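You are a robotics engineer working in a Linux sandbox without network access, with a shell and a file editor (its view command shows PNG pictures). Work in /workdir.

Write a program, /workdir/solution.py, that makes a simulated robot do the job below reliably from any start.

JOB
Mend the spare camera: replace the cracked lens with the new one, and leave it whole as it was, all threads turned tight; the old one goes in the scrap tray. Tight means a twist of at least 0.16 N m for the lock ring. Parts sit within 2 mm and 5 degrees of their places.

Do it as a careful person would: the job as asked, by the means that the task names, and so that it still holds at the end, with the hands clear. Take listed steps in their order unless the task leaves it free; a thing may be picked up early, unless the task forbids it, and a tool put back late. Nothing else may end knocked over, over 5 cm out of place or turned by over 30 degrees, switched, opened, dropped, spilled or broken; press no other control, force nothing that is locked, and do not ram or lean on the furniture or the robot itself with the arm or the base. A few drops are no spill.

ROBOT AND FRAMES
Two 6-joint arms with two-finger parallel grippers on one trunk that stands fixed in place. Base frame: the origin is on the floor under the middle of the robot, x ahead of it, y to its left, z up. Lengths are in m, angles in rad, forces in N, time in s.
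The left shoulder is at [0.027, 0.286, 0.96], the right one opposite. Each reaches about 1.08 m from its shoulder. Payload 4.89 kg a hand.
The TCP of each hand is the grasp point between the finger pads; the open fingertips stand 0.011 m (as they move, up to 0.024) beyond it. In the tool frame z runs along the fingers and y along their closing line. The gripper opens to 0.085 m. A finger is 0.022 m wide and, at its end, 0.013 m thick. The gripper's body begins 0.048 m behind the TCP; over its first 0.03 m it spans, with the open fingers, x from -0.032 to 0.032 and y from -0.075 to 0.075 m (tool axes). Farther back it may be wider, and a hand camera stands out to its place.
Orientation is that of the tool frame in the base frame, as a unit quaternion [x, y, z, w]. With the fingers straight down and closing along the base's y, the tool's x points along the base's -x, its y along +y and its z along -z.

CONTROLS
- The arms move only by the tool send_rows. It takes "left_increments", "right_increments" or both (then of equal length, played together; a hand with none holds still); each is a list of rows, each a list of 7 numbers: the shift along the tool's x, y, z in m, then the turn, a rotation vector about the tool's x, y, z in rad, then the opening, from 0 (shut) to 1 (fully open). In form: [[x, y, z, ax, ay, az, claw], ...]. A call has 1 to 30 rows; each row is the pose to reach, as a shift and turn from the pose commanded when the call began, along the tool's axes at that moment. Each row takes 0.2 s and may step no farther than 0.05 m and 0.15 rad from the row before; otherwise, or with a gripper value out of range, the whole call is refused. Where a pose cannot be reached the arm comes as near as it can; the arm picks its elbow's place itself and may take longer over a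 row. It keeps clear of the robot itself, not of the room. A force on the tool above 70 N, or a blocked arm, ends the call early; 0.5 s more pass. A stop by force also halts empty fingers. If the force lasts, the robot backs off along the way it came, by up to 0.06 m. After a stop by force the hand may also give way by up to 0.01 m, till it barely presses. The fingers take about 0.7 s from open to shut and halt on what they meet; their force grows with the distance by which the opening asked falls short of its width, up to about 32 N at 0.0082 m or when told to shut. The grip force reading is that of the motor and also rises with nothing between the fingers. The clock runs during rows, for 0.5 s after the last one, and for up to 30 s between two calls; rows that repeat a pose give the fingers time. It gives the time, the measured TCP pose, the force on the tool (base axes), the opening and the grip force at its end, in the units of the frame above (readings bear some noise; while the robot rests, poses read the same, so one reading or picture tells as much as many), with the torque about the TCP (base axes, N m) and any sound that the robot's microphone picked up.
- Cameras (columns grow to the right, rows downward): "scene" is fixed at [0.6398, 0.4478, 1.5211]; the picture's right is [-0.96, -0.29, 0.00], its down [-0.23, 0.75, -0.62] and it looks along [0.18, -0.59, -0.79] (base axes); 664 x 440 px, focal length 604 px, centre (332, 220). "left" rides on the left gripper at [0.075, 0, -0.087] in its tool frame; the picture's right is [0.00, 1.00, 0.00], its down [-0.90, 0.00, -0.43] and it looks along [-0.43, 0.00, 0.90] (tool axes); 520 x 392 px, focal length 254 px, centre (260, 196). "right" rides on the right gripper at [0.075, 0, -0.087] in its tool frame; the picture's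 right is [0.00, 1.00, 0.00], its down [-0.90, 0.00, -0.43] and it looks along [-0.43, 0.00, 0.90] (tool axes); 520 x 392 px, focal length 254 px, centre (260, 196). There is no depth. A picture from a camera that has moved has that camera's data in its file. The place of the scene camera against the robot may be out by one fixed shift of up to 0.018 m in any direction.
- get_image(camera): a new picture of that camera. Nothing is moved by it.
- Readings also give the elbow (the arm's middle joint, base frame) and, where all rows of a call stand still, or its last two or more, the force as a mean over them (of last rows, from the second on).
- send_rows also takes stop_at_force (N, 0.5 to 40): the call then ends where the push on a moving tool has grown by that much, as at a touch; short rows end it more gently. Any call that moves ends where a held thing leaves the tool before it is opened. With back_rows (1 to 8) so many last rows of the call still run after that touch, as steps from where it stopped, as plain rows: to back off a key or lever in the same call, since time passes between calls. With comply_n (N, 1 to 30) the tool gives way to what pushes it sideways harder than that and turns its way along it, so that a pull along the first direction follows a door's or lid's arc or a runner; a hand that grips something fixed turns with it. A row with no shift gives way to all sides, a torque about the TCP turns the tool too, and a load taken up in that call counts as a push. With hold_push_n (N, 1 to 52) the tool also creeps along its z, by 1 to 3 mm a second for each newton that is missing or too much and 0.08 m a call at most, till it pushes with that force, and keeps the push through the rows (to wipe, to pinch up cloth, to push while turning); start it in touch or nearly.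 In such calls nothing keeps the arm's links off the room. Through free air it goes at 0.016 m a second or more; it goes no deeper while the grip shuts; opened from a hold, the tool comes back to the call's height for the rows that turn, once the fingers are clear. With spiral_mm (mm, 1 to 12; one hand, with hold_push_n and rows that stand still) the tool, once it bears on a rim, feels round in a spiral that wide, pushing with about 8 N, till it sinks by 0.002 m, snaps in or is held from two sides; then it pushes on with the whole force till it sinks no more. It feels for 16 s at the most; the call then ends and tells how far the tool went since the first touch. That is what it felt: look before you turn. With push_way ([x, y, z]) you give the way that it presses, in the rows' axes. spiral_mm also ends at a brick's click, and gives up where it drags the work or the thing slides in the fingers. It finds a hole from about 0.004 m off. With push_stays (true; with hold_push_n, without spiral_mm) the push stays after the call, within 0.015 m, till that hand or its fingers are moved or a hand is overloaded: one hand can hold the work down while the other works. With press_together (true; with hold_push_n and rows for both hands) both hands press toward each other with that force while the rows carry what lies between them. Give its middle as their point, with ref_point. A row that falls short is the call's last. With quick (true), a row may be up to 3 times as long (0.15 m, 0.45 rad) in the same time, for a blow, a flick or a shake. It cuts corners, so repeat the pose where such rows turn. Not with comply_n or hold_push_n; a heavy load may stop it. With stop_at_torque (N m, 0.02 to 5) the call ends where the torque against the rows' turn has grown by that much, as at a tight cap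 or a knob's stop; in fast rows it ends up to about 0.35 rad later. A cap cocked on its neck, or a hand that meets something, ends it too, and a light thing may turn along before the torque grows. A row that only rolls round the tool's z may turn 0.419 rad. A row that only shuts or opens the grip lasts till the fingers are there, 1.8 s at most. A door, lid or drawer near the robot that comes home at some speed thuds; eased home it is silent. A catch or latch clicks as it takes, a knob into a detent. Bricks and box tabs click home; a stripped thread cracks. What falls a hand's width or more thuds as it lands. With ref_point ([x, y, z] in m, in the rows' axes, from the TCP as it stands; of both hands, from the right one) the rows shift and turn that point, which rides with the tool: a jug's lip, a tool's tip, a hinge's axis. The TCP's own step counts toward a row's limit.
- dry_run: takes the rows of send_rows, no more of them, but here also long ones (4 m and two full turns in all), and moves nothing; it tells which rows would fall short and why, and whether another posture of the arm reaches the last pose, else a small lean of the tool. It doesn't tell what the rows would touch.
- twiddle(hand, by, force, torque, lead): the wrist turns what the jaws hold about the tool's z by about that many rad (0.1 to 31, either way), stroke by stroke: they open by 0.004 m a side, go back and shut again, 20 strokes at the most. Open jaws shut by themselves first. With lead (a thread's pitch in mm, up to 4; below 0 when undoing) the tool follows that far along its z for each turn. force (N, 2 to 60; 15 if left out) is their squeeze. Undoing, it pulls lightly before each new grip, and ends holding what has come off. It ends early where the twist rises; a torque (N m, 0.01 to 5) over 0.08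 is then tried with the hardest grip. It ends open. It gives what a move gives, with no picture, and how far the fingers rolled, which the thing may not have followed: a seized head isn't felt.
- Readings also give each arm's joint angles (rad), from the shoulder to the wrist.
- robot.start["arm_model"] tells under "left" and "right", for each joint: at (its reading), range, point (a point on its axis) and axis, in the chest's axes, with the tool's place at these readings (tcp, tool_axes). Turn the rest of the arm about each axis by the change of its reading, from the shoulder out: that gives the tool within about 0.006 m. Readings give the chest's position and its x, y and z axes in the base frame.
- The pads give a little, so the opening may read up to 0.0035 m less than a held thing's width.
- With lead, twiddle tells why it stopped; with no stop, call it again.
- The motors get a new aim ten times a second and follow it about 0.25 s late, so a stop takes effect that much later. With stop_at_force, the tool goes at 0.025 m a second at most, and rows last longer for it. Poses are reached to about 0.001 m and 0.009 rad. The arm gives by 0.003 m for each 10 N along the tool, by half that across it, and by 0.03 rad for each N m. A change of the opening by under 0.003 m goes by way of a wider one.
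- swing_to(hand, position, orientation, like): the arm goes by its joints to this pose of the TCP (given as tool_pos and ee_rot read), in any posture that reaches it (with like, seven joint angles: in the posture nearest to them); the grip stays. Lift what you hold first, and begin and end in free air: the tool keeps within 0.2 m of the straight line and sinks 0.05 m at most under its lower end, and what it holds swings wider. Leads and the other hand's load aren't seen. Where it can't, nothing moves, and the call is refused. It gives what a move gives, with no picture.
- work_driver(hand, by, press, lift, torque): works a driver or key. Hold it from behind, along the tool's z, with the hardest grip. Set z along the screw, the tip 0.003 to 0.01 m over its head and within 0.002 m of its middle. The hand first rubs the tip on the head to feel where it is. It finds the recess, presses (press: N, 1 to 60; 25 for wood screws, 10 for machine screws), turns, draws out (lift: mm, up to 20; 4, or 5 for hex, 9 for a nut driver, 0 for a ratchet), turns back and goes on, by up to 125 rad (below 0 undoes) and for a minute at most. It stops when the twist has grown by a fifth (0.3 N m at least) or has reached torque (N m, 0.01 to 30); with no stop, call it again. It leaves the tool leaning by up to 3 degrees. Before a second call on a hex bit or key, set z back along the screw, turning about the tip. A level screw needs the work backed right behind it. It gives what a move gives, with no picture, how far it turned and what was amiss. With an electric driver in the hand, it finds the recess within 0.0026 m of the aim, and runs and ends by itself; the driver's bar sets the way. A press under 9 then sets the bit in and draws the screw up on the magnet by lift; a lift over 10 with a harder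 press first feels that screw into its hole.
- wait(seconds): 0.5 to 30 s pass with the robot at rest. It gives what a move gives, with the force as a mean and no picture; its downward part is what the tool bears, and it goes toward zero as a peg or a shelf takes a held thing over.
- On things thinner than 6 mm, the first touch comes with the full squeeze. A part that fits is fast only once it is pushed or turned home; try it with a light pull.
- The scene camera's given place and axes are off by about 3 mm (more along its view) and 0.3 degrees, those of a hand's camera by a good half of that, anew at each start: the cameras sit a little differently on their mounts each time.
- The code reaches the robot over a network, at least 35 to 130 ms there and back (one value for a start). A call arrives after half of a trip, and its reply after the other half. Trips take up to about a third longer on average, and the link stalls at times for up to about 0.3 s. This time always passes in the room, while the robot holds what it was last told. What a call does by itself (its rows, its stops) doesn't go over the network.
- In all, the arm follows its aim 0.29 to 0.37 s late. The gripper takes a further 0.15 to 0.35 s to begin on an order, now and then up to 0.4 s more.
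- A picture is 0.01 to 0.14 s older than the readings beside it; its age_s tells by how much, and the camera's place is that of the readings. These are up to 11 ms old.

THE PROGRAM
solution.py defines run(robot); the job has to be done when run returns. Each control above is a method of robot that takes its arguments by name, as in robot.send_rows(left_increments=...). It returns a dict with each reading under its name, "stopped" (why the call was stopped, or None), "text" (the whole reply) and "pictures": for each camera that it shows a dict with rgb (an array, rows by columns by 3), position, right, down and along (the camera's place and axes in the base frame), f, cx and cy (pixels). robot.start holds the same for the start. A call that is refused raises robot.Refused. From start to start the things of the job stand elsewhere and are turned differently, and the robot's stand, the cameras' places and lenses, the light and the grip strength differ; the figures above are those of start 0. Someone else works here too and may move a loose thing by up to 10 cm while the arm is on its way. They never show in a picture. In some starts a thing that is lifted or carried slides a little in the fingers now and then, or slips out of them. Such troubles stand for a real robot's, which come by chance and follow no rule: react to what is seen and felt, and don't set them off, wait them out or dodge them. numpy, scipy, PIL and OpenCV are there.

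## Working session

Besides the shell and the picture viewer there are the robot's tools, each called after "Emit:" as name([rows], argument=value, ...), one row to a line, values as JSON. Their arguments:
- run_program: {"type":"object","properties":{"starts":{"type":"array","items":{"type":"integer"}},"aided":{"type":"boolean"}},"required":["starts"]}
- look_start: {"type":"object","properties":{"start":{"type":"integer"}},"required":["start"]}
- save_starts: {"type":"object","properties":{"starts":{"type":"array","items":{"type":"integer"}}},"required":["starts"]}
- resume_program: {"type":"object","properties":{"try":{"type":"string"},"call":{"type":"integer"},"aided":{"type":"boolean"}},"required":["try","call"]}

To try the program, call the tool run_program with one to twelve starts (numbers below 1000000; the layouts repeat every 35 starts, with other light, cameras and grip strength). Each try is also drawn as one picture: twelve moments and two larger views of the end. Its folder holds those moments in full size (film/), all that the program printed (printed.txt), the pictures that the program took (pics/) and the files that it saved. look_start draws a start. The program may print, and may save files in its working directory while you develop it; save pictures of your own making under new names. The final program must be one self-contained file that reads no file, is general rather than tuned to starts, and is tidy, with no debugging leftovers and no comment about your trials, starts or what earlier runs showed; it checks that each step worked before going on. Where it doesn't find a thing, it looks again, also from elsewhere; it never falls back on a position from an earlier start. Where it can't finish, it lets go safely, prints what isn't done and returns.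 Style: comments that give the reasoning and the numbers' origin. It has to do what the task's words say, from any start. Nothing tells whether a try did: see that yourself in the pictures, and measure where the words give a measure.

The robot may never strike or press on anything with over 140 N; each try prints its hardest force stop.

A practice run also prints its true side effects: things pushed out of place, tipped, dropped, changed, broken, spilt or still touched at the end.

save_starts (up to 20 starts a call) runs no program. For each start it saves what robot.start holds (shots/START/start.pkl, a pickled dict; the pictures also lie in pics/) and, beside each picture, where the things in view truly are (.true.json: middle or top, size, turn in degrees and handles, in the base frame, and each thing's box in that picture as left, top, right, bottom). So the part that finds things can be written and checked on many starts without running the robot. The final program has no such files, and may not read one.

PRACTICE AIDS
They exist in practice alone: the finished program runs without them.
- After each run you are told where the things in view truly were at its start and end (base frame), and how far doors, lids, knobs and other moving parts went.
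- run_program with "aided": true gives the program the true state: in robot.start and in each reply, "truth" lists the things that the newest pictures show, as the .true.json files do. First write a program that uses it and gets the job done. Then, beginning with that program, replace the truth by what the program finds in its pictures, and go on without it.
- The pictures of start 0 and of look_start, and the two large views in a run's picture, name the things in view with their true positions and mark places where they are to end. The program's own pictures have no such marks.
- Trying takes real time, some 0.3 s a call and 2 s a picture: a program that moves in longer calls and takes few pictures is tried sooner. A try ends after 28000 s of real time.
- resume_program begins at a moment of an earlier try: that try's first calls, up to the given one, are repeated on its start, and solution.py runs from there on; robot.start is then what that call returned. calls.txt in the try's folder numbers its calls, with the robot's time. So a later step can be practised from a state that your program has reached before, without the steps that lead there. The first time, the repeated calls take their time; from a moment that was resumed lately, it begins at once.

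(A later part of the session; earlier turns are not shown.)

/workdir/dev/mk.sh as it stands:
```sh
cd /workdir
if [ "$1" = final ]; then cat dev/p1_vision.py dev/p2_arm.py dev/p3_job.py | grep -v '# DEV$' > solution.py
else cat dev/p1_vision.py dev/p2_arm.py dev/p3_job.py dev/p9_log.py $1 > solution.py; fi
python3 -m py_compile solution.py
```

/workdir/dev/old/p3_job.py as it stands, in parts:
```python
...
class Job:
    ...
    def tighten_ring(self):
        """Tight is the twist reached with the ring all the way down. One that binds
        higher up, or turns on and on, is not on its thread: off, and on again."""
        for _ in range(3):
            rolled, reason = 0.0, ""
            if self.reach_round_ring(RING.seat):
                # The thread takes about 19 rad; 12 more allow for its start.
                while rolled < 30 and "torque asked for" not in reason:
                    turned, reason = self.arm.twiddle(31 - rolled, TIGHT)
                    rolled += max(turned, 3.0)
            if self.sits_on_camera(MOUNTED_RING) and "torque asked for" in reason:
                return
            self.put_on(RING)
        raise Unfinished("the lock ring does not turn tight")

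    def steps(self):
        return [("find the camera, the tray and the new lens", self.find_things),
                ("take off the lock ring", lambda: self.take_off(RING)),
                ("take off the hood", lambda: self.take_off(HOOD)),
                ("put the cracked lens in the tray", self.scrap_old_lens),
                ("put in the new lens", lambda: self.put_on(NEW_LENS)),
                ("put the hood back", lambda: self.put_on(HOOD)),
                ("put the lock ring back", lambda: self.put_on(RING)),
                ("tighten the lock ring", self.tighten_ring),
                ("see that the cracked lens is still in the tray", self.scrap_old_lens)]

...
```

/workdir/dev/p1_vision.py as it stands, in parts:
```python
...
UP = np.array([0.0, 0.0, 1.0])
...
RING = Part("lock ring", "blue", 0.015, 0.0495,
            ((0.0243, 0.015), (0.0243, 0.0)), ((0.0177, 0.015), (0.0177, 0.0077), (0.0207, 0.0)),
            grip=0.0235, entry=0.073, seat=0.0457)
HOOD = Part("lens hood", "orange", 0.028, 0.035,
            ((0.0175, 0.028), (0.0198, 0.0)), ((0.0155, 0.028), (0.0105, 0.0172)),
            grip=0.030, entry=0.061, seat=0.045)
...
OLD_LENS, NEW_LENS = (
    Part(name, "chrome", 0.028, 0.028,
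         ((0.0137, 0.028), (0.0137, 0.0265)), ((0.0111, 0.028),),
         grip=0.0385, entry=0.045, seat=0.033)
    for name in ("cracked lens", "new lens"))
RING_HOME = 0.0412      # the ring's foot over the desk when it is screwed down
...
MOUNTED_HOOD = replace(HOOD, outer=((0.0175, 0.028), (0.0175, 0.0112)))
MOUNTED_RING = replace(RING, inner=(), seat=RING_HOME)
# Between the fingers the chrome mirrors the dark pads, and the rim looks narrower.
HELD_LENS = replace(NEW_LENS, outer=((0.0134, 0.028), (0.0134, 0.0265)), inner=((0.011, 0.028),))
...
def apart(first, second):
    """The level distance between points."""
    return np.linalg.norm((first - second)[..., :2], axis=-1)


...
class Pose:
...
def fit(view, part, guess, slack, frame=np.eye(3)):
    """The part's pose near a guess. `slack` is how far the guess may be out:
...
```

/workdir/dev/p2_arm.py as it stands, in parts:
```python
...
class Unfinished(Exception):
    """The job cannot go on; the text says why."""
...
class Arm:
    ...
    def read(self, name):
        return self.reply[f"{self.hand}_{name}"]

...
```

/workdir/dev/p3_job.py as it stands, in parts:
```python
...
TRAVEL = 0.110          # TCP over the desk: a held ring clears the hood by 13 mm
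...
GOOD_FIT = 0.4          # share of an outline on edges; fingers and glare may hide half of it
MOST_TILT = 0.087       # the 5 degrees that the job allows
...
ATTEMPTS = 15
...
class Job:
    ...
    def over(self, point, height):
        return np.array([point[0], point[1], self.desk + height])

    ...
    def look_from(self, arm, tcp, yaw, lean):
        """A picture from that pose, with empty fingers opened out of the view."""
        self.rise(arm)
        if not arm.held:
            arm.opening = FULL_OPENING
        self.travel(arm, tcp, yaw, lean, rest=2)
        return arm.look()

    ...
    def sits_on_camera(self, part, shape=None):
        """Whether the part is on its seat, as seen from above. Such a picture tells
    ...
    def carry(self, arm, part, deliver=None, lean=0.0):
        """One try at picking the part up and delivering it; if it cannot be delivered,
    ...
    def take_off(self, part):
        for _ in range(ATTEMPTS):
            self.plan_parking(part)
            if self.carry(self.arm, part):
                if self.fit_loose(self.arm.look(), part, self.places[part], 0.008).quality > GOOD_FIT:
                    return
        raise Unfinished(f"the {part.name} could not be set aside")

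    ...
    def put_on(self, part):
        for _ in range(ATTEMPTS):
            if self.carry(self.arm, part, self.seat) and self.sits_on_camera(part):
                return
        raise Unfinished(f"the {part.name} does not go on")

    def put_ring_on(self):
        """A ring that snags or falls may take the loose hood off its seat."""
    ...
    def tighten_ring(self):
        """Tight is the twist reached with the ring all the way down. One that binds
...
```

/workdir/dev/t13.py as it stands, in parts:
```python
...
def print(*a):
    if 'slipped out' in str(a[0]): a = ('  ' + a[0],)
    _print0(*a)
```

```bash
cd /workdir && sed -n 1,380p dev/p3_job.py
```

```text
# --------------------------------------------------------------------------
# The job
# --------------------------------------------------------------------------

TRAVEL = 0.110          # TCP over the desk: a held ring clears the hood by 13 mm
FINGER_REACH = 0.024    # the fingertips past the TCP, at most
FINGER_WIDTH = 0.022
FINGER_GAP = 0.009      # between an open finger and the part
LEAST_SPARE_REACH = 0.005
RING_LEAD = 0.16        # tilt that puts one side of the ring's lip 3 mm below its middle
TIGHT = 0.4             # N m: far enough over the job's 0.16 for readings that scatter by 0.03
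GOOD_FIT = 0.4          # share of an outline on edges; fingers and glare may hide half of it
MOST_TILT = 0.087       # the 5 degrees that the job allows
# A quarter turn of the hand. At the first lean its camera is underneath and must clear the desk.
TIPPING_LEANS = (0.61, 0.61 - np.pi / 2)
ATTEMPTS = 15


def pad_point(*stances):
    """Where between the pads (tool frame) to hold a part's middle, so that the
    fingertips' lowest corner stays 3 mm off the desk at each (lean, height of
    the middle). Two leans must differ by a right angle."""
    point = np.zeros(3)
    for lean, height in stances:
        up = tool_turn(0.0, lean).inv().apply(UP)
        corner = FINGER_REACH * up[2] - FINGER_WIDTH / 2 * abs(up[0])
        point += up * (corner + min(height, 0.015) - 0.003)
    return point


class Job:
    def __init__(self, robot):
        self.robot = robot
        self.arms = [Arm(robot, hand) for hand in ("right", "left")]
        self.arm = self.arms[0]     # the arm that works on the camera
        self.base = None            # the spare camera's axis, at desk height
        self.tray = None
        self.untouched = {RING, HOOD, OLD_LENS}     # still as they were on the camera
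        self.places = {}            # part -> where its foot was last
        self.parking = {}           # part -> free stances (foot, yaw) on the desk
        self.misses = []            # (place, yaw) of the failed grasps since the last good one
        self.first_views = []       # the survey before anything was moved

    @property
    def desk(self):
        return self.base[2]

    def over(self, point, height):
        return np.array([point[0], point[1], self.desk + height])

    # ---- getting about ----

    def rise(self, arm):
        if self.base is not None and arm.aim[2] < self.desk + TRAVEL - 0.002:
            arm.go_to_height(self.desk + TRAVEL, step=0.01)
        if arm.lean < -0.1:     # leaning back, a turn would swing the wrist out of reach
            arm.go(arm.aim, lean=0.0)

    def stand_by(self, arm):
        """Back in front of its own shoulder, out of the other arm's way."""
        if not arm.standing_by:
            self.rise(arm)
            arm.standing_by = arm.go(arm.shoulder + [0.42, -0.06 * arm.side, 0.10], 0.0, 0.0)

    def travel(self, arm, tcp, yaw, lean, rest=0):
        """Up, across and down, clear of the camera and of all that lies on the desk."""
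        for other in self.arms:
            if other is not arm:
                self.stand_by(other)
        arm.standing_by = False
        self.rise(arm)
        level = self.desk + TRAVEL
        there = arm.go([*tcp[:2], max(tcp[2], level)], yaw, lean, step=CARRY if arm.held else FAST,
                       rest=rest if tcp[2] >= level else 0)
        if there and tcp[2] < level:
            there = arm.go(tcp, step=0.01, guard=2 * TOUCH, rest=rest)
        return there

    def look_from(self, arm, tcp, yaw, lean):
        """A picture from that pose, with empty fingers opened out of the view."""
        self.rise(arm)
        if not arm.held:
            arm.opening = FULL_OPENING
        self.travel(arm, tcp, yaw, lean, rest=2)
        return arm.look()

    def look_at(self, arm, point, distance):
        return self.look_from(arm, *arm.vantage(point, distance))

    def scene(self):
        for arm in self.arms:
            self.stand_by(arm)
        return View(self.robot.get_image(camera="scene")["pictures"]["scene"])

    def survey(self, arm, first=None):
        """Views of the desk, each taken only when asked for: a close one of
        `first`, then five round the camera, then the scene camera's."""
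        if first is not None:
            yield self.look_at(arm, first, 0.25)
        inward = unit((arm.shoulder - self.base) * [1, 1, 0])
        sideways = np.cross(UP, inward)
        for shift in (0 * inward, 0.12 * inward, 0.18 * sideways, -0.18 * sideways, -0.10 * inward):
            yield self.look_at(arm, self.base + shift, 0.30)
        yield self.scene()

    # ---- finding the camera ----

    def far_views(self):
        """Sets of views that may show the spare camera: the first pictures, then
        new ones with the arms out of the way, then from the hands leaning out."""
        yield [View(picture) for picture in self.robot.start["pictures"].values()]
        yield [self.scene()] + [arm.look() for arm in self.arms]
        for yaw in (0.5, 0.0):
            for arm in self.arms:
                arm.standing_by = False
                arm.go(arm.shoulder + [0.55, -0.20 * arm.side, 0.12], -arm.side * yaw, 0.45, rest=1)
            yield [arm.look() for arm in self.arms]

    def find_camera(self):
        for views in self.far_views():
            self.base = rough_base(views)
            if self.base is not None:
                self.choose_arm(views)
                if self.measure_camera(views):
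                    return
        raise Unfinished("the spare camera was not found")

    def choose_arm(self, views):
        """The arm that reaches the camera best; if both do with ease, the one nearer the new lens."""
        lenses = [spot for view in views for spot in lens_spots(view, self.base, self.desk, 0.3)]

        def fitness(arm):
            spare = arm.spare_reach(self.over(self.base, TRAVEL))
            to_lens = arm.spare_reach(self.over(lenses[0], TRAVEL)) if lenses else spare
            return min(spare, 0.03) + 0.1 * to_lens

        self.arm = max(self.arms, key=fitness)

    def measure_camera(self, far_views):
        """Find the camera's axis to a few tenths of a millimetre; False if it is not there."""
        arm = self.arm
        for distance in (0.28, 0.20):
            view = self.look_at(arm, self.over(self.base, 0.06), distance)
            if sight_camera(view) is None:
                return False
            self.base = rough_base([*far_views, view])
        hood = fit_standing(view, MOUNTED_HOOD, self.over(self.base, HOOD.seat), 0.02, 0.015)
        self.base = hood.foot - UP * HOOD.seat
        # One leaning view settles the height; the turned ones the axis.
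        bearing = arm.bearing(self.base)
        slanted = self.over(self.base, 0.06) - tool_turn(bearing, 0.5).apply([0, 0, 0.075])
        arm.go(slanted, bearing, 0.5, rest=2)
        views = [view, arm.look()]
        for yaw in (1.8, 0.0, -1.8):
            arm.go(self.over(self.base, TRAVEL), yaw, 0.0, rest=2)
            views.append(arm.look())
        self.base, mount, quality = calibrate(views, self.base)
        print(f"  camera at {self.base.round(4)}, {arm.hand} arm, fit {quality:.2f}, mount {(mount * 1e3).round(1)}")  # DEV
        if quality < GOOD_FIT:
            return False
        arm.mount = mount
        return True

    # ---- finding the loose things ----

    def find_tray(self):
        """Returns the view that shows it."""
        for view in self.survey(self.arm, self.tray and self.tray.middle):
            tray = sight_tray(view, self.desk)
            if tray:
                self.tray = tray
                return view
        raise Unfinished("the scrap tray was not found")

    def candidates(self, view, part):
        """Rough feet of what may be that part. One that has slipped may also
        stand on the camera's housing, on its seat, or on the rim above that."""
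        spots = []
        for height, reach in ((0.0, 0.40), (BODY_TOP, 0.05), (part.seat, 0.015), (part.entry, 0.03)):
            if part.colour == "chrome":
                found = lens_spots(view, self.base, self.desk + height, reach)
            else:
                found = coloured_spots(view, part, self.desk + height)
            spots += [spot for spot in found
                      if (0.0 if height else 0.04) <= apart(spot, self.base) < 1.4 * reach]
        if part is NEW_LENS:
            spots = [spot for spot in spots if apart(spot, self.places[OLD_LENS]) > 0.015]
        return spots

    def fit_loose(self, view, part, foot, reach):
        """The part's pose near that foot, on whatever it stands on."""
        if self.tray and self.tray.contains(foot) and foot[2] < self.desk + TRAY_FLOOR:
            foot = self.over(foot, TRAY_FLOOR)
        on_desk = foot[2] < self.desk + 0.002
        shape = MOUNTED_RING if part.colour == "blue" and apart(foot, self.base) < 0.012 else part
        return fit_standing(view, shape, foot, reach, 0.00005 if on_desk else 0.004)

    def upright_pose(self, view, part, foot, reach):
        """The part's pose from a close, slanted view, or None unless it stands there
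        the right way up. Upturned, it has much the same outline, but not inside."""
        pose = self.fit_loose(view, part, foot, reach)
        if part.colour == "chrome":
            upright = shows_glass(view, pose)
        else:
            upright = pose.quality >= self.fit_loose(view, part.upturned(), foot, reach).quality
        return pose if upright and pose.quality > GOOD_FIT else None

    def locate(self, arm, part):
        """The pose of the standing part and the close view that shows it, or None twice."""
        for view in self.survey(arm, self.places.get(part)):
            for spot in self.candidates(view, part)[:4]:
                close = view
                off_middle = np.linalg.norm(view.project(spot) - [view.centre[0], VANTAGE_ROW])
                if np.linalg.norm(view.place - spot) > 0.27 or off_middle > 35:
                    close = self.look_at(arm, spot, 0.25)
                poses = [self.fit_loose(close, part, other, 0.012)
                         for other in self.candidates(close, part) if apart(other, spot) < 0.04]
                print("  poses", part.name, [(pose.foot.round(4).tolist(), round(float(pose.quality), 2)) for pose in poses])  # DEV
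                for pose in sorted(poses, key=lambda pose: -pose.quality):
                    if pose.quality > 0.55 and (part.colour != "chrome"
                                                or is_cracked(close, pose) == (part is OLD_LENS)):
                        self.places[part] = pose.foot
                        return pose, close
        return None, None

    def fallen_spots(self, view, earlier, part):
        """Points under what may be the part, on the neck, the housing, the tray or the desk."""
        spots = []
        for pixel in fallen_pixels(view, earlier, part, self.desk + 0.02):
            for height, reach in ((NEW_LENS.entry, 0.018), (BODY_TOP, 0.035), (0.0, np.inf)):
                spot = view.on_plane(pixel, self.desk + height + 0.02) - UP * 0.02
                if apart(spot, self.base) < reach:
                    spots.append(spot + UP * TRAY_FLOOR * self.tray.contains(spot))
                    break
        if part.colour != "chrome":
            return spots
        standing = np.array([self.places[NEW_LENS if part is OLD_LENS else OLD_LENS],
                             *lens_spots(view, self.base, self.desk, 0.40)])
        return [spot for spot in spots if apart(standing, spot).min() > 0.02]

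    def locate_fallen(self, part):
        """The point under the part however it lies. A shadow that has gone can pass
        for a lens, so each view is a vote for a spot and each failed grasp one against."""
        spots = np.array([spot for earlier, view in zip(self.first_views, self.survey(self.arm))
                          for spot in self.fallen_spots(view, earlier, part)])
        print("  fallen", part.name, np.round(spots, 4).tolist())  # DEV
        if not len(spots):
            raise Unfinished(f"the {part.name} was not found")
        groups = [spots[np.linalg.norm(spots - spot, axis=1) < 0.015] for spot in spots]
        best = max(groups, key=lambda group: len(group) - len(self.failed_yaws(group[0]))
                   - apart(group[0], self.places[part]))
        return np.median(best, axis=0)

    def sits_on_camera(self, part, shape=None):
        """Whether the part is on its seat, as seen from above. Such a picture tells
        its height to 0.6 mm; a cocked lens or an unscrewed ring is 3 mm or more too high."""
        shape = shape or part
        seat = self.over(self.base, shape.seat)
        for yaw in (0.0, 1.5):      # glare may spoil the view from one side
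            view = self.look_from(self.arm, self.over(self.base, TRAVEL), yaw, 0.0)
            pose = fit(view, shape, Pose(seat, UP), (0.0005, 0.0005, 0.004, 0.03, 0.03))
            print("  on camera", part.name, ((pose.foot - seat) * 1e3).round(1), round(pose.tilt, 3), round(pose.quality, 2))  # DEV
            if (pose.quality > GOOD_FIT and apart(pose.foot, seat) < 0.003 and pose.tilt < MOST_TILT
                    and -0.004 < pose.foot[2] - seat[2] < 0.002):
                self.places[part] = np.append(pose.foot[:2], seat[2])
                return True
        return False

    def fell_back(self, part):
        """Whether a lens has slipped back into the neck, where its rim does not stand out."""
        near = [lens for lens in (OLD_LENS, NEW_LENS) if apart(self.places[lens], self.base) < 0.05]
        return near == [part] and self.sits_on_camera(part)

    # ---- choosing how to hold ----

    def failed_yaws(self, place):
        return [yaw for spot, yaw in self.misses if apart(spot, place) < 0.02]

    def least_lean(self, arm, point, yaw=None):
        """The least lean that lets the arm travel over that point."""
        yaw = arm.bearing(point) if yaw is None else yaw
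        for lean in np.arange(0, 0.8, 0.025):
            if arm.spare_reach(self.over(point, TRAVEL), yaw, lean) > LEAST_SPARE_REACH:
                return lean
        return np.inf

    def best_stance(self, arm, part, foot, desk_map):
        """The yaw and lean that leave the fingers most room and lean the least."""
        out = part.width / 2 + FINGER_GAP
        # A finger is 22 mm wide; its links, higher up, stand out by 30 mm more.
        prints = np.array([[x, side * (out + y), 0] for side in (-1, 1)
                           for x in (-0.011, 0.011) for y in (0.003, 0.013, 0.03)])
        # The hand's body is 0.15 m across and must pass the camera's hood.
        body = [[0, y, 0] for y in (-0.075, -0.05, -0.025, 0.025, 0.05, 0.075)]
        stances = []
        for yaw in np.arange(-1.5, 1.51, 0.15):
            lean = self.least_lean(arm, foot, yaw)
            turn = Rotation.from_euler("z", yaw)
            cramp = np.clip(0.01 - desk_map.room_at(foot + turn.apply(prints)), 0, None).mean()
            passing = np.clip(0.05 - apart(foot + turn.apply(body), self.base), 0, None).max()
            cost = (3 * lean + 0.1 * abs(yaw) + 100 * cramp + 30 * passing
                    + sum(np.cos(yaw - other) ** 8 for other in self.failed_yaws(foot)))
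            stances.append((cost, yaw, lean))
        cost, yaw, lean = min(stances)
        if not np.isfinite(cost):
            raise Unfinished(f"the {part.name} is out of reach")
        return yaw, lean

    def picking_stance(self, arm, part, foot, view):
        own_outline = np.vstack([foot + CIRCLE * part.outer[-1][0] + UP * height
                                 for height in (0, part.height)])
        return self.best_stance(arm, part, foot, DeskMap([view], self.over(foot, 0.0), 0.11, own_outline))

    def free_points(self, least_room, ample_room, least_distance):
        """A map of the desk, and its bare points in easy reach: first those that
        have ample room and are near the camera."""
        desk_map = DeskMap(islice(self.survey(self.arm), 2), self.base, 0.30)
        points = desk_map.grid[::3, ::3].reshape(-1, 3)
        room, distance = desk_map.room_at(points), apart(points, self.base)
        order = np.argsort(distance + 4 * np.clip(ample_room - room, 0, None))
        return desk_map, (points[i] for i in order
                          if room[i] > least_room and distance[i] > least_distance
                          and self.arm.spare_reach(self.over(points[i], TRAVEL)) > 0.015)

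    def plan_parking(self, part):
        """Choose up to three stances on bare desk, well away from other things."""
        desk_map, points = self.free_points(part.width / 2 + 0.012, 0.07, 0.09)
        stances = []
        for point in points:
            if all(apart(point, other) > 0.05 for other, _ in stances):
                stances.append((point, self.best_stance(self.arm, part, point, desk_map)[0]))
                if len(stances) == 3:
                    break
        if not stances:
            raise Unfinished(f"there is no free place on the desk for the {part.name}")
        self.parking[part] = stances

    # ---- picking up ----

    def pick(self, arm, part, lean):
        """One try at taking the part from wherever it is, with at least that lean."""
        if part in self.untouched or self.fell_back(part):
            self.untouched.discard(part)
            foot, view = self.places[part], None
        else:
            pose, view = self.locate(arm, part)
            if pose is None or len(self.failed_yaws(pose.foot)) >= 3:
                self.recover(arm, part, pose.foot if pose else self.locate_fallen(part))
                return False
            foot = pose.foot
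        if apart(foot, self.base) > 0.004 or foot[2] > self.desk + part.seat + 0.005:
            self.grasp_loose(arm, part, foot, view, lean)
        elif part is RING:
            self.unscrew_ring(foot[2] - self.desk)
        else:
            self.grasp_seated(arm, part, lean)
        if arm.held:
            self.lift(arm)
        return arm.held is not None

    def grasp_loose(self, arm, part, foot, view, least_lean):
        """Someone may move the part meanwhile, so look again from just above it
        and once more before the fingers shut."""
        yaw, lean = self.picking_stance(arm, part, foot, view)
        lean = max(lean, least_lean)
        # A leaning fingertip reaches lower with its corner.
        grip = UP * (part.grip + 0.005 * lean)
        arm.opening = part.width + 2 * FINGER_GAP
        self.travel(arm, foot + UP * (part.height + FINGER_REACH + 0.008), yaw, lean, rest=1)
        pose = self.upright_pose(arm.look(), part, foot, 0.005)
        if pose:
            arm.go(pose.foot + grip, step=0.003, guard=TOUCH)
            if np.linalg.norm(arm.tcp - pose.foot - grip) < 0.005:
                pose = self.fit_loose(arm.look(), part, pose.foot, 0.004)
                if pose.quality > GOOD_FIT and apart(pose.foot, arm.tcp) < 0.004:
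                    arm.grasp(part)
        if not arm.held:
            self.misses.append((foot, yaw))
```

```bash
cd /workdir && sed -n 380,760p dev/p3_job.py; cat dev/t13.py
```

```text
            self.misses.append((foot, yaw))
        elif foot[2] < self.desk + 0.002:
            self.parking[part] = [(self.over(foot, 0.0), yaw)] + self.parking.get(part, [])

    def grasp_seated(self, arm, part, lean):
        arm.opening = part.width + 2 * FINGER_GAP
        grip = self.over(self.base, part.seat + part.grip + 0.005 * lean)
        self.travel(arm, grip + UP * 0.012, arm.bearing(self.base) if lean else 0.0, lean)
        if arm.go(grip, step=SLOW, guard=TOUCH):
            arm.grasp(part)

    def reach_round_ring(self, foot_height):
        arm = self.arm
        arm.opening = RING.width + 2 * 0.007
        grip = self.over(self.base, foot_height + RING.grip - 0.001)
        self.travel(arm, grip + UP * 0.010, 0.0, 0.0)
        return arm.go(grip, step=0.0015, guard=2 * TOUCH)

    def unscrew_ring(self, foot_height):
        """The thread is three turns long, and a call does about two and a half."""
        arm = self.arm
        if self.reach_round_ring(foot_height):
            if foot_height > RING.seat - 0.001:
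                # Just caught on the thread's start, it only comes free after a turn inward.
                arm.twiddle(3.0, TIGHT)
            for _ in range(3):
                if "come off" in arm.twiddle(-31, 1.5 * TIGHT)[1]:
                    arm.hold(RING, RING.width)
                    return

    def lift(self, arm):
        """Straight up. Off the camera it goes slowly, and the part should come freely."""
        self.misses.clear()
        if apart(arm.aim, self.base) > 0.05:
            self.rise(arm)
            return
        for _ in range(3):
            if arm.go_to_height(self.desk + TRAVEL, step=0.003, guard=12):
                return
        raise Unfinished(f"the {arm.held.name} sticks on the camera")

    # ---- putting down ----

    def held_pose(self, arm):
        """Where the held part is now, since it may have slid in the fingers.
        The pads keep it centred between them and leave the other ways free."""
        part, view = HELD_LENS if arm.held.colour == "chrome" else arm.held, arm.look()
        closing = arm.turn.apply([0, 1, 0])
        frame = np.array([np.cross(closing, UP), closing, UP])
        guess = Pose(arm.tcp - UP * part.grip, UP)
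        starts = guess, best_shift(view, part, guess, shifts_in_plane(frame[0], UP, 0.014))
        poses = [fit(view, part, start, (0.004, 0.0005, 0.004, 0.01, 0.08), frame) for start in starts]
        pose = max((pose for pose in poses if apart(pose.foot, arm.tcp) < FINGER_WIDTH / 2),
                   key=lambda pose: pose.quality, default=guess)
        print("  held", arm.held.name, ((pose.foot - guess.foot) @ frame.T * 1e3).round(1), (pose.axis @ frame.T).round(3), round(pose.quality, 2))  # DEV
        return pose if pose.quality > GOOD_FIT else guess

    def put_down(self, arm, spot, yaw, gap=0.007):
        """Lower the held part till it stands at `spot`, and let go. False, with
        the part still held, if it meets something else or nothing."""
        part = arm.held
        self.travel(arm, self.over(spot, TRAVEL), yaw, arm.lean)
        # However far it has slid down in the fingers, its top is still above their tips.
        highest = spot + UP * (part.height + FINGER_REACH)
        if (not arm.go(highest, step=BRISK, guard=TOUCH)
                or arm.go(spot + UP * (part.grip - 0.012), step=SLOW, guard=TOUCH)):
            return False
        self.places[part] = spot
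        arm.release(gap)
        self.rise(arm)
        return True

    def set_aside(self, arm):
        part = arm.held
        if part not in self.parking:
            self.plan_parking(part)
        if not any(self.put_down(arm, spot, yaw) for spot, yaw in self.parking[part]):
            raise Unfinished(f"the {part.name} could not be set down")

    def tray_yaw(self, arm, lean):
        """The fingers open along the tray's length, as far as the reach allows."""
        yaws = [yaw for yaw in np.arange(-1.6, 1.61, 0.1)
                if self.least_lean(arm, self.tray.middle, yaw) <= lean + 0.01]
        return min(yaws, key=lambda yaw: abs(np.cos(yaw - self.tray.bearing)),
                   default=arm.bearing(self.tray.middle))

    def put_in_tray(self, arm):
        return self.put_down(arm, self.tray.middle + UP * TRAY_FLOOR, self.tray_yaw(arm, arm.lean), gap=0.004)

    def ease_over_hood(self, arm, ring):
        """Work the held ring's lip over the hood's top; True if it went.

        The lip clears the hood by 0.4 mm, less than the arm's error, and a level
        ring only drags the loose hood about. So the ring leads with its near side,
        which dips past the hood's rim, and slides forward. That side gathers the
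        hood into the middle of the hole, and the ring sinks as it is levelled.
        """
        level, way = arm.lean, heading(arm.yaw)
        lip = arm.turn.inv().apply(ring.foot + ring.axis * RING_LIP - arm.tcp)
        top = self.places[HOOD] + UP * HOOD.height

        def tcp_for(lip_place, lean):
            return lip_place - tool_turn(arm.yaw, lean).apply(lip)

        def lip_now():
            return arm.aim + arm.aim_turn.apply(lip)

        lean, start = level + RING_LEAD, top - 0.0015 * way
        arm.go(tcp_for(start + UP * 0.006, lean), lean=lean, step=0.003, guard=TOUCH)
        arm.go(tcp_for(start - UP * 0.0055, lean), lean=lean, step=0.001, guard=2)
        for stroke in range(6):
            print("  lip", stroke, round((top[2] - lip_now()[2]) * 1e3, 1))  # DEV
            if lip_now()[2] < top[2] - 0.0045:
                return arm.go(tcp_for(lip_now(), level), lean=level, step=0.0007)
            # The hood gives way by up to 3 mm; then it pushes back.
            gathered = -way @ arm.read("ft_force") > 4
            if gathered or stroke >= 3:
                lean = max(level, lean - RING_LEAD / 2)
            arm.slide(tcp_for(lip_now() + (0.0 if gathered or stroke > 3 else 0.002) * way, lean), lean)
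        arm.go(tcp_for(lip_now() + UP * 0.004, level), lean=level, step=SLOW)
        return False

    def seat(self, arm):
        """Lower the held part onto the camera and let go. False, with the part
        still held, if it will not go or needs a better grip."""
        part = arm.held
        yaw = arm.bearing(self.base) if arm.lean > 0.02 else 0.0
        self.travel(arm, self.over(self.base, TRAVEL), yaw, arm.lean, rest=1)
        pose = self.held_pose(arm)
        offset = pose.foot - arm.tcp
        # A part that has slid down is safest seated at once. Only the ring, which
        # has to push the hood about, needs half its height between the fingers.
        covered = offset[2] + part.height + FINGER_REACH
        if (pose.tilt > MOST_TILT or apart(pose.foot, arm.tcp) > 0.007
                or part is RING and covered < 0.6 * RING.height):
            return False
        goal = self.over(self.base, part.seat) - offset
        if part is not RING:
            arm.go(goal + UP * (part.entry - part.seat + 0.005), step=BRISK, guard=TOUCH)
        elif self.ease_over_hood(arm, pose):
            arm.go([*goal[:2], arm.aim[2]], step=0.0007)
        else:
            return False
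        for _ in range(2):
            arm.go_to_height(goal[2] - 0.004, step=0.0012, guard=TOUCH)
            print("  above seat", round((arm.tcp[2] - goal[2]) * 1e3, 1))  # DEV
            if arm.tcp[2] < goal[2] + 0.0015:
                break
            arm.feel_in()
        if arm.tcp[2] > goal[2] + 0.0015:
            # Either it is stuck, or it has slid in the fingers and is home.
            pose = self.held_pose(arm)
            if pose.tilt > MOST_TILT or pose.foot[2] > self.desk + part.seat + 0.004:
                return False
        self.places[part] = self.over(self.base, part.seat)
        arm.release()
        return True

    def carry(self, arm, part, deliver=None, lean=0.0):
        """One try at picking the part up and delivering it; if it cannot be delivered,
        or without `deliver`, it is stood on the desk. True if the hand put it down
        as planned, but the caller still looks where it ended up."""
        try:
            if not self.pick(arm, part, lean):
                return False
            if deliver and deliver(arm):
                return True
            self.lift(arm)
            self.set_aside(arm)
            return deliver is None
        except Dropped:
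            print(f"The {part.name} slipped out of the fingers.")
            self.places[part] = self.over(arm.tcp, 0.0)
            self.robot.wait(seconds=3)      # till it has stopped rolling
            return False

    # ---- a part that has fallen over ----

    def take_fallen(self, arm, part, middle, yaw, lean, held_at):
        """Grasp the part with its middle at `held_at` in the tool's frame, and lift it."""
        arm.opening = part.diagonal + 2 * FINGER_GAP
        tcp = middle - tool_turn(yaw, lean).apply(held_at)
        if self.travel(arm, tcp + UP * 0.035, yaw, lean) and not arm.go(tcp, step=0.003, guard=TOUCH):
            arm.go_to_height(arm.tcp[2] + 0.005, step=SLOW)     # the fingertips advance as they shut
        if np.linalg.norm(arm.tcp - tcp) < 0.015 and arm.grasp(part, any_way=True):
            self.lift(arm)
        else:
            self.misses.append((middle, yaw))
        return arm.held is not None

    def let_down(self, arm, spot, yaw, lean, held_at):
        """Lower the part over the spot till it or the fingertips touch, and let go."""
        tcp = spot - tool_turn(yaw, lean).apply(held_at)
        self.travel(arm, tcp + UP * 0.035, yaw, lean)
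        arm.go_to_height(tcp[2], step=SLOW, guard=TOUCH)
        self.places[arm.held] = spot
        arm.release(0.005)
        self.rise(arm)

    def look_down_on(self, part, yaw):
        tcp = self.over(self.places[part], TRAVEL) + HAND_CAMERA[0] * heading(yaw)
        return resting_pose(self.look_from(self.arm, tcp, yaw, 0.0), part, self.places[part])

    def tip(self, part, yaw):
        """Give the part a quarter turn where it is: what was up comes to point along `yaw`."""
        middle, top = self.look_down_on(part, yaw)
        print('  resting', part.name, middle, top)  # DEV
        heights = (part.height / 2, part.width / 2)[::1 if top is None else -1]
        held_at = pad_point(*zip(TIPPING_LEANS, heights))
        if middle is not None and self.take_fallen(self.arm, part, middle + UP * heights[0],
                                                   yaw, TIPPING_LEANS[0], held_at):
            self.let_down(self.arm, middle, yaw, TIPPING_LEANS[1], held_at)

    def stand_up(self, part, yaw):
        """Stand up a part that lies on open desk, in quarter turns toward `yaw`."""
        arm = self.arm
        middle, top = self.look_down_on(part, yaw)
        print('  resting', part.name, middle, top)  # DEV
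        if top is not None:
            # First lay it with its top toward the hand that is going to tip it.
            along = np.arctan(top[1] / top[0])
            held_at = pad_point((0.0, part.width / 2))
            if not self.take_fallen(arm, part, middle + UP * part.width / 2, along, 0.0, held_at):
                return
            self.let_down(arm, self.places[part], -yaw * np.sign(top[0]), 0.0, held_at)
            self.tip(part, yaw)
        view = self.look_from(arm, self.over(self.places[part], TRAVEL), yaw, 0.0)
        if not self.upright_pose(view, part, self.places[part], 0.012):
            self.tip(part, yaw)
            self.tip(part, yaw)

    def recover(self, arm, part, spot):
        """Take a fallen part as it lies. The old lens goes to the tray like that;
        the others go where the leaning hand has room to stand them up."""
        if part is OLD_LENS:
            goal, goal_lean = self.tray.middle, self.least_lean(arm, self.tray.middle)
            goal_yaw = self.tray_yaw(arm, goal_lean)
        else:
            tipping_yaw = -arm.side * np.pi / 2
            # The leaning hand is as low as the tray's rim for 0.06 and as the hood for 0.13.
            points = (point for point in self.free_points(0.06, 0.10, 0.14)[1]
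                      if all(arm.spare_reach(self.over(point, TRAVEL), tipping_yaw, lean) > 0.03
                             for lean in TIPPING_LEANS))
            goal = next(points, None)
            if goal is None:
                raise Unfinished(f"there is no room to stand the {part.name} up")
        yaw, lean = self.picking_stance(arm, part, spot, self.look_at(arm, spot, 0.25))
        held_at = pad_point((lean, part.height / 2))
        if self.take_fallen(arm, part, spot + UP * part.height / 2, yaw, lean, held_at):
            if part is OLD_LENS:
                self.let_down(arm, goal, goal_yaw, goal_lean, held_at)
            else:
                self.let_down(arm, goal, yaw, lean, held_at)
                self.stand_up(part, tipping_yaw)

    # ---- the steps ----

    def find_things(self):
        """Nothing is taken apart before all that the job needs has been seen."""
        self.find_camera()
        for part in self.untouched:
            self.places[part] = self.over(self.base, RING_HOME if part is RING else part.seat)
        self.find_tray()
        if self.locate(self.arm, NEW_LENS)[0] is None:
            raise Unfinished("the new lens was not found")
        self.first_views = list(islice(self.survey(self.arm), 5))

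    def take_off(self, part):
        for _ in range(ATTEMPTS):
            self.plan_parking(part)
            if self.carry(self.arm, part):
                if self.fit_loose(self.arm.look(), part, self.places[part], 0.008).quality > GOOD_FIT:
                    return
        raise Unfinished(f"the {part.name} could not be set aside")

    def scrap_old_lens(self):
        for _ in range(ATTEMPTS):
            view = self.find_tray()
            if OLD_LENS not in self.untouched and self.tray.holds_lens(view):
                return
            points = self.places[OLD_LENS], self.tray.middle
            leans = {arm: max(self.least_lean(arm, point) for point in points) for arm in self.arms}
            # The other arm takes over only if it saves a good deal of lean.
            arm = min(self.arms, key=lambda arm: leans[arm] + 0.2 * (arm is not self.arm))
            if not np.isfinite(leans[arm]):
                raise Unfinished("the scrap tray is out of reach")
            self.carry(arm, OLD_LENS, self.put_in_tray, leans[arm])
        raise Unfinished("the cracked lens could not be put in the tray")

    def take_out_old_lens(self):
        """If the old lens gets lost on the way, the camera is put together all the same."""
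        try:
            self.scrap_old_lens()
        except Unfinished:
            if any(arm.held for arm in self.arms) or self.sits_on_camera(OLD_LENS):
                raise

    def put_on(self, part):
        for _ in range(ATTEMPTS):
            if self.carry(self.arm, part, self.seat) and self.sits_on_camera(part):
                return
        raise Unfinished(f"the {part.name} does not go on")

    def put_ring_on(self):
        """A ring that snags or falls may take the loose hood off its seat."""
        for _ in range(ATTEMPTS):
            self.carry(self.arm, RING, self.seat)
            if not self.sits_on_camera(HOOD):
                self.take_off(RING)
                self.put_on(HOOD)
            elif self.sits_on_camera(RING, replace(MOUNTED_RING, seat=RING.seat)):
                return
        raise Unfinished("the lock ring does not go on")

    def tighten_ring(self):
        """Tight is the twist reached with the ring all the way down. One that binds
        higher up, or turns on and on, is not on its thread: off, and on again."""
        for _ in range(3):
            rolled, reason = 0.0, ""
            if self.reach_round_ring(RING.seat):
                # From seat to home is 4.5 mm, or 19 rad; 12 more allow for the thread's start.
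                while rolled < 30 and "torque asked for" not in reason:
                    turned, reason = self.arm.twiddle(31 - rolled, TIGHT)
                    rolled += max(turned, 3.0)
            if self.sits_on_camera(RING, MOUNTED_RING) and "torque asked for" in reason:
                return
            self.put_ring_on()
        raise Unfinished("the lock ring does not turn tight")

    def steps(self):
        return [("find the camera, the tray and the new lens", self.find_things),
                ("take off the lock ring", lambda: self.take_off(RING)),
                ("take off the hood", lambda: self.take_off(HOOD)),
                ("take out the cracked lens", self.take_out_old_lens),
                ("put in the new lens", lambda: self.put_on(NEW_LENS)),
                ("put the hood back", lambda: self.put_on(HOOD)),
                ("put the lock ring back", self.put_ring_on),
                ("tighten the lock ring", self.tighten_ring),
                ("see that the cracked lens is in the tray", self.scrap_old_lens)]

    def leave(self):
        """Set down what is still held, and take the hands away."""
        for arm in self.arms:
            try:
                if arm.held:
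                    self.lift(arm)
                    self.set_aside(arm)
            except (Unfinished, self.robot.Refused):
                arm.go_to_height(self.desk + FINGER_REACH, step=BRISK, guard=TOUCH)
                arm.release()
            except Dropped:
                print("A part slipped out of the fingers.")
            self.stand_by(arm)


def run(robot):
    job = Job(robot)
    steps = job.steps()
    try:
        while steps:
            steps[0][1]()
            print("Done:", steps.pop(0)[0])
    except (Unfinished, robot.Refused) as trouble:
        print(f"Stopped: {trouble}. Not done: " + "; ".join(name for name, _ in steps))
    job.leave()

# injected drops: the fingers open in mid-move, mostly near the camera
_send = Arm.send
_st = {'n': 0, 'rng': None, 'job': None}
def _drop_send(self, poses, **o):
    job = _st['job']
    if self.held and self.opening == 0 and _st['n'] < 2 and len(poses) > 2 and 'hold_push_n' not in o:
        rng = _st['rng'] = _st['rng'] or np.random.default_rng(int(abs(job.base[0]) * 1e7))
        level = abs(poses[-1][2] - self.aim[2]) < 0.01 and apart(poses[-1][:3], self.aim) > 0.03
        if rng.random() < (0.35 if level else 0.04):
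            _st['n'] += 1
            path = np.linspace(self.pose, poses[-1], 60)
            d = apart(path[:, :3], job.base); want = rng.uniform(0.008, 0.05)
            k = int(np.abs(d - want).argmin()) if level else rng.integers(5, 55)
            part, self.held = self.held, None
            n = max(1, int(np.ceil(k / 59 * len(poses))))
            _send(self, list(np.linspace(self.pose, path[k], n + 1)[1:]))
            self.opening = 0.085; _send(self, [self.pose] * 2)
            self.go_to_height(max(self.aim[2], job.desk + TRAVEL), step=0.01)
            self.opening = 0.0; _send(self, [self.pose] * 2)
            self.robot.wait(seconds=3)
            t = [x for x in self.robot.r.get_image(camera='scene')['truth'] + self.robot.r.get_image(camera=self.hand)['truth'] if x['name'] == part.name]
            print('DROP', part.name, 'from', ((path[k][:3] - job.base) * 1e3).round().tolist(), 'to', (((np.array(t[0]['centre']) - job.base) * 1e3).round().tolist(), t[0]['tilt']) if t else None)
            raise Dropped
    return _send(self, poses, **o)
Arm.send = _drop_send
_init = Job.__init__
def _init2(self, robot):
    _init(self, robot); _st.update(job=self, n=0, rng=None)
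Job.__init__ = _init2
_print0 = print
def print(*a):
    if 'slipped out' in str(a[0]): a = ('  ' + a[0],)
    _print0(*a)
```

```bash
cd /workdir && cp dev/p3_job.py dev/p3_job.bak29 && cp dev/p1_vision.py dev/p1_vision.bak29 && python3 - <<'EOF'
import re
p='dev/p3_job.py'; s=open(p).read()
old=s[s.index("    def put_on(self, part):"):s.index("    def tighten_ring(self):")]
new='''    def put_on(self, part):
        """Seat the part. If it snags or falls, it may take the loose one beneath off its seat."""
        beneath = {HOOD: NEW_LENS, RING: HOOD}.get(part)
        for _ in range(ATTEMPTS):
            self.carry(self.arm, part, self.seat)
            seated = self.sits_on_camera(part, LOOSE_RING if part is RING else part)
            # A seated hood hides the lens's rim, but over a cocked lens it does not seat.
            if beneath and (part is RING or not seated) and not self.sits_on_camera(beneath):
                if apart(self.places[part], self.base) < 0.06:
                    self.take_off(part)
                if not self.sits_on_camera(beneath):
                    self.put_on(beneath)
            elif seated:
                return
        raise Unfinished(f"the {part.name} does not go on")

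'''
s=s.replace(old,new)
s=s.replace("            self.put_ring_on()\n","            self.put_on(RING)\n")
s=s.replace('("put the lock ring back", self.put_ring_on),','("put the lock ring back", lambda: self.put_on(RING)),')
old=s[s.index("    def sits_on_camera(self"):s.index("    # ---- choosing how to hold")]
new='''    def sits_on_camera(self, part, shape=None, play=1):
        """Whether the part is on its seat, as seen from above. Such a picture tells its
        height to 0.6 mm; a cocked lens or an unscrewed ring is 3 mm or more too high.
        `play` multiplies the tilt and the height that pass."""
        shape = shape or part
        seat = self.over(self.base, shape.seat)
        for yaw in (0.0, 1.5):      # glare may spoil the view from one side
            view = self.look_from(self.arm, self.over(self.base, TRAVEL), yaw, 0.0)
            pose = fit(view, shape, Pose(seat, UP), (0.0005, 0.0005, 0.004, 0.03, 0.03))
            print("  on camera", part.name, ((pose.foot - seat) * 1e3).round(1), round(pose.tilt, 3), round(pose.quality, 2))  # DEV
            if (pose.quality > GOOD_FIT and apart(pose.foot, seat) < 0.003
                    and pose.tilt < play * MOST_TILT and -0.004 < pose.foot[2] - seat[2] < play * 0.002):
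                self.places[part] = np.append(pose.foot[:2], seat[2])
                return True
        return False

    def fell_back(self, part):
        """Whether a lens is in the neck, even cocked; there its rim does not stand out."""
        near = [lens for lens in (OLD_LENS, NEW_LENS) if apart(self.places[lens], self.base) < 0.05]
        return near == [part] and self.sits_on_camera(part, play=3)

'''
s=s.replace(old,new)
open(p,'w').write(s)
p='dev/p1_vision.py'; s=open(p).read()
s=s.replace("MOUNTED_RING = replace(RING, inner=(), seat=RING_HOME)\n","LOOSE_RING = replace(RING, inner=())\nMOUNTED_RING = replace(LOOSE_RING, seat=RING_HOME)\n")
open(p,'w').write(s)
EOF
grep -n "put_ring_on\|LOOSE_RING\|MOUNTED_RING" dev/p*.py | grep -v bak; bash dev/mk.sh; ls runs | tail -5
```

```text
dev/p1_vision.py:79:LOOSE_RING = replace(RING, inner=())
dev/p1_vision.py:80:MOUNTED_RING = replace(LOOSE_RING, seat=RING_HOME)
dev/p1_vision.py:336:            for part in (MOUNTED_HOOD, MOUNTED_RING):
dev/p3_job.py:197:        shape = MOUNTED_RING if part.colour == "blue" and apart(foot, self.base) < 0.012 else part
dev/p3_job.py:683:            seated = self.sits_on_camera(part, LOOSE_RING if part is RING else part)
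dev/p3_job.py:704:            if self.sits_on_camera(RING, MOUNTED_RING) and "torque asked for" in reason:
dev/pert.py:22:        if kind=='on': q=fit(v,MOUNTED_RING if k=='R' else part,Pose(foot,UP),(0.0005,0.0005,0.004,0.03,0.03)); found=1
028_start77
028_start78
028_start79
028_start80
028_start81
```

Emit:
run_program(starts=[82,83,84,85,86,87,88,89,90,91,92,93], aided=true)

```text
start 82: the program ran to its end; ended at 472 s after 160 calls; force stops 0; side effects: none; picture: runs/029_start82/film.png
truly, at the start (base frame, m): new lens middle [0.839, -0.238, 0.764], turned 113.0 degrees; lens hood middle [0.83, -0.14, 0.809], turned -90.0 degrees; lock ring middle [0.83, -0.14, 0.799], turned -90.0 degrees; cracked lens middle [0.83, -0.14, 0.797], turned -90.0 degrees; scrap tray top [0.863, -0.046, 0.757], turned 20.0 degrees
truly, at the end (base frame, m): new lens middle [0.83, -0.141, 0.797], turned 163.0 degrees; lens hood middle [0.83, -0.141, 0.809], turned -90.0 degrees; lock ring middle [0.83, -0.14, 0.799], turned -88.0 degrees; cracked lens middle [0.865, -0.044, 0.771], turned -160.0 degrees; scrap tray top [0.863, -0.046, 0.757], turned 20.0 degrees

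start 83: the program ran to its end; ended at 447 s after 148 calls; force stops 0; side effects: none; picture: runs/029_start83/film.png
truly, at the start (base frame, m): new lens middle [0.762, -0.134, 0.764], turned -28.0 degrees; lens hood middle [0.78, -0.04, 0.809], turned -90.0 degrees; lock ring middle [0.78, -0.04, 0.799], turned -90.0 degrees; cracked lens middle [0.78, -0.04, 0.797], turned -90.0 degrees; scrap tray top [0.769, 0.053, 0.757], turned 171.0 degrees; scrap tray middle [0.769, 0.053, 0.764], turned 171.0 degrees
truly, at the end (base frame, m): new lens middle [0.78, -0.04, 0.797], turned -84.0 degrees; lens hood middle [0.78, -0.04, 0.809], turned -86.0 degrees; lock ring middle [0.78, -0.04, 0.799], turned -90.0 degrees; cracked lens middle [0.771, 0.056, 0.771], turned -8.0 degrees; scrap tray top [0.769, 0.053, 0.757], turned 171.0 degrees

start 84: the program ran to its end; ended at 447 s after 149 calls; force stops 0; side effects: none; picture: runs/029_start84/film.png
truly, at the start (base frame, m): new lens middle [0.933, -0.211, 0.764], turned -67.0 degrees; lens hood middle [0.83, -0.14, 0.809], turned -90.0 degrees; lock ring middle [0.83, -0.14, 0.799], turned -90.0 degrees; cracked lens middle [0.83, -0.14, 0.797], turned -90.0 degrees; scrap tray top [0.86, 0.03, 0.754], turned -90.0 degrees
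truly, at the end (base frame, m): new lens middle [0.83, -0.14, 0.797], turned -60.0 degrees; lens hood middle [0.83, -0.14, 0.809], turned -99.0 degrees; lock ring middle [0.83, -0.14, 0.799], turned -88.0 degrees; cracked lens middle [0.861, 0.031, 0.768], turned -101.0 degrees; scrap tray top [0.86, 0.03, 0.754], turned -90.0 degrees

start 85: the program ran to its end; ended at 495 s after 166 calls; force stops 0; side effects: none; picture: runs/029_start85/film.png
truly, at the start (base frame, m): new lens middle [0.852, -0.154, 0.764], turned -80.0 degrees; lens hood middle [0.88, -0.04, 0.809], turned -90.0 degrees; lock ring middle [0.88, -0.04, 0.799], turned -90.0 degrees; cracked lens middle [0.88, -0.04, 0.797], turned -90.0 degrees; scrap tray top [0.91, 0.13, 0.754], turned -90.0 degrees; scrap tray middle [0.91, 0.13, 0.761], turned -90.0 degrees
truly, at the end (base frame, m): new lens middle [0.88, -0.04, 0.797], turned -120.0 degrees; lens hood middle [0.88, -0.04, 0.809], turned -91.0 degrees; lock ring middle [0.88, -0.04, 0.799], turned -96.0 degrees; cracked lens middle [0.91, 0.132, 0.768], turned -69.0 degrees; scrap tray top [0.91, 0.13, 0.754], turned -90.0 degrees

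start 86: the program ran to its end; ended at 464 s after 154 calls; force stops 0; side effects: none; picture: runs/029_start86/film.png
truly, at the start (base frame, m): new lens middle [0.72, -0.224, 0.764], turned -149.0 degrees; lens hood middle [0.73, -0.09, 0.809], turned -90.0 degrees; lock ring middle [0.73, -0.09, 0.799], turned -90.0 degrees; cracked lens middle [0.73, -0.09, 0.797], turned -90.0 degrees; scrap tray top [0.76, 0.08, 0.754], turned -90.0 degrees; scrap tray middle [0.76, 0.08, 0.761], turned -90.0 degrees
truly, at the end (base frame, m): new lens middle [0.73, -0.09, 0.797], turned -161.0 degrees; lens hood middle [0.73, -0.091, 0.809], turned -86.0 degrees; lock ring middle [0.73, -0.09, 0.799], turned -78.0 degrees; cracked lens middle [0.761, 0.08, 0.768], turned -90.0 degrees; scrap tray top [0.76, 0.08, 0.754], turned -90.0 degrees

start 87: the program ran to its end; ended at 462 s after 151 calls; force stops 0; side effects: none; picture: runs/029_start87/film.png
truly, at the start (base frame, m): new lens middle [0.84, -0.314, 0.764], turned -169.0 degrees; lens hood middle [0.83, -0.09, 0.809], turned -90.0 degrees; lock ring middle [0.83, -0.09, 0.799], turned -90.0 degrees; cracked lens middle [0.83, -0.09, 0.797], turned -90.0 degrees; scrap tray top [0.86, 0.08, 0.754], turned -90.0 degrees; scrap tray middle [0.86, 0.08, 0.761], turned -90.0 degrees
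truly, at the end (base frame, m): new lens middle [0.83, -0.09, 0.797], turned -158.0 degrees; lens hood middle [0.83, -0.09, 0.809], turned -92.0 degrees; lock ring middle [0.83, -0.09, 0.799], turned -97.0 degrees; cracked lens middle [0.862, 0.082, 0.768], turned -80.0 degrees; scrap tray top [0.86, 0.08, 0.754], turned -90.0 degrees

start 88: the program ran to its end; ended at 459 s after 161 calls; force stops 0; side effects: none; picture: runs/029_start88/film.png
truly, at the start (base frame, m): new lens middle [0.862, -0.282, 0.764], turned 131.0 degrees; lens hood middle [0.83, -0.14, 0.809], turned -90.0 degrees; lock ring middle [0.83, -0.14, 0.799], turned -90.0 degrees; cracked lens middle [0.83, -0.14, 0.797], turned -90.0 degrees; scrap tray top [0.86, 0.03, 0.754], turned -90.0 degrees; scrap tray middle [0.86, 0.03, 0.761], turned -90.0 degrees
truly, at the end (base frame, m): new lens middle [0.83, -0.14, 0.797], turned 80.0 degrees; lens hood middle [0.83, -0.14, 0.809], turned -98.0 degrees; lock ring middle [0.83, -0.14, 0.799], turned -88.0 degrees; cracked lens middle [0.862, 0.031, 0.768], turned -102.0 degrees; scrap tray top [0.86, 0.03, 0.754], turned -90.0 degrees

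start 89: the program ran to its end; ended at 476 s after 152 calls; force stops 0; side effects: none; picture: runs/029_start89/film.png
truly, at the start (base frame, m): new lens middle [0.894, -0.174, 0.764], turned -29.0 degrees; lens hood middle [0.88, -0.04, 0.809], turned -90.0 degrees; lock ring middle [0.88, -0.04, 0.799], turned -90.0 degrees; cracked lens middle [0.88, -0.04, 0.797], turned -90.0 degrees; scrap tray top [0.91, 0.13, 0.754], turned -90.0 degrees
truly, at the end (base frame, m): new lens middle [0.88, -0.04, 0.797], turned -27.0 degrees; lens hood middle [0.88, -0.04, 0.809], turned -93.0 degrees; lock ring middle [0.88, -0.04, 0.799], turned -90.0 degrees; cracked lens middle [0.914, 0.133, 0.768], turned -70.0 degrees; scrap tray top [0.91, 0.13, 0.754], turned -90.0 degrees

start 90: the program ran to its end; ended at 496 s after 166 calls; force stops 0; side effects: none; picture: runs/029_start90/film.png
truly, at the start (base frame, m): new lens middle [0.873, -0.267, 0.764], turned -22.0 degrees; lens hood middle [0.83, -0.04, 0.809], turned -90.0 degrees; lock ring middle [0.83, -0.04, 0.799], turned -90.0 degrees; cracked lens middle [0.83, -0.04, 0.797], turned -90.0 degrees; scrap tray top [0.86, 0.13, 0.754], turned -90.0 degrees; scrap tray middle [0.86, 0.13, 0.761], turned -90.0 degrees
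truly, at the end (base frame, m): new lens middle [0.83, -0.04, 0.797], turned -24.0 degrees; lens hood middle [0.83, -0.04, 0.809], turned -100.0 degrees; lock ring middle [0.83, -0.04, 0.799], turned -87.0 degrees; cracked lens middle [0.862, 0.132, 0.768], turned -90.0 degrees; scrap tray top [0.86, 0.13, 0.754], turned -90.0 degrees

start 91: the program ran to its end; ended at 465 s after 151 calls; force stops 0; side effects: none; picture: runs/029_start91/film.png
truly, at the start (base frame, m): new lens middle [0.946, -0.192, 0.764], turned -82.0 degrees; lens hood middle [0.88, -0.04, 0.809], turned -90.0 degrees; lock ring middle [0.88, -0.04, 0.799], turned -90.0 degrees; cracked lens middle [0.88, -0.04, 0.797], turned -90.0 degrees; scrap tray top [0.91, 0.13, 0.754], turned -90.0 degrees
truly, at the end (base frame, m): new lens middle [0.88, -0.04, 0.797], turned -64.0 degrees; lens hood middle [0.88, -0.04, 0.809], turned -64.0 degrees; lock ring middle [0.88, -0.04, 0.799], turned -88.0 degrees; cracked lens middle [0.91, 0.133, 0.768], turned -69.0 degrees; scrap tray top [0.91, 0.13, 0.754], turned -90.0 degrees

start 92: the program ran to its end; ended at 447 s after 150 calls; force stops 0; side effects: none; picture: runs/029_start92/film.png
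truly, at the start (base frame, m): new lens middle [0.802, -0.372, 0.764], turned -57.0 degrees; lens hood middle [0.78, -0.14, 0.809], turned -90.0 degrees; lock ring middle [0.78, -0.14, 0.799], turned -90.0 degrees; cracked lens middle [0.78, -0.14, 0.797], turned -90.0 degrees; scrap tray top [0.691, -0.119, 0.757], turned -127.0 degrees; scrap tray middle [0.691, -0.119, 0.764], turned -127.0 degrees
truly, at the end (base frame, m): new lens middle [0.78, -0.14, 0.797], turned -53.0 degrees; lens hood middle [0.78, -0.14, 0.809], turned -89.0 degrees; lock ring middle [0.78, -0.14, 0.799], turned -89.0 degrees; cracked lens middle [0.694, -0.119, 0.771], turned -123.0 degrees; scrap tray top [0.691, -0.119, 0.757], turned -127.0 degrees; scrap tray middle [0.691, -0.119, 0.764], turned -127.0 degrees

start 93: the program ran to its end; ended at 448 s after 148 calls; force stops 0; side effects: none; picture: runs/029_start93/film.png
truly, at the start (base frame, m): new lens middle [0.959, -0.222, 0.764], turned 37.0 degrees; lens hood middle [0.88, -0.14, 0.809], turned -90.0 degrees; lock ring middle [0.88, -0.14, 0.799], turned -90.0 degrees; cracked lens middle [0.88, -0.14, 0.797], turned -90.0 degrees; scrap tray top [0.91, 0.03, 0.754], turned -90.0 degrees
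truly, at the end (base frame, m): new lens middle [0.88, -0.14, 0.797], turned 49.0 degrees; lens hood middle [0.88, -0.14, 0.809], turned -90.0 degrees; lock ring middle [0.88, -0.14, 0.799], turned -87.0 degrees; cracked lens middle [0.911, 0.032, 0.768], turned -79.0 degrees; scrap tray top [0.91, 0.03, 0.754], turned -90.0 degrees
```

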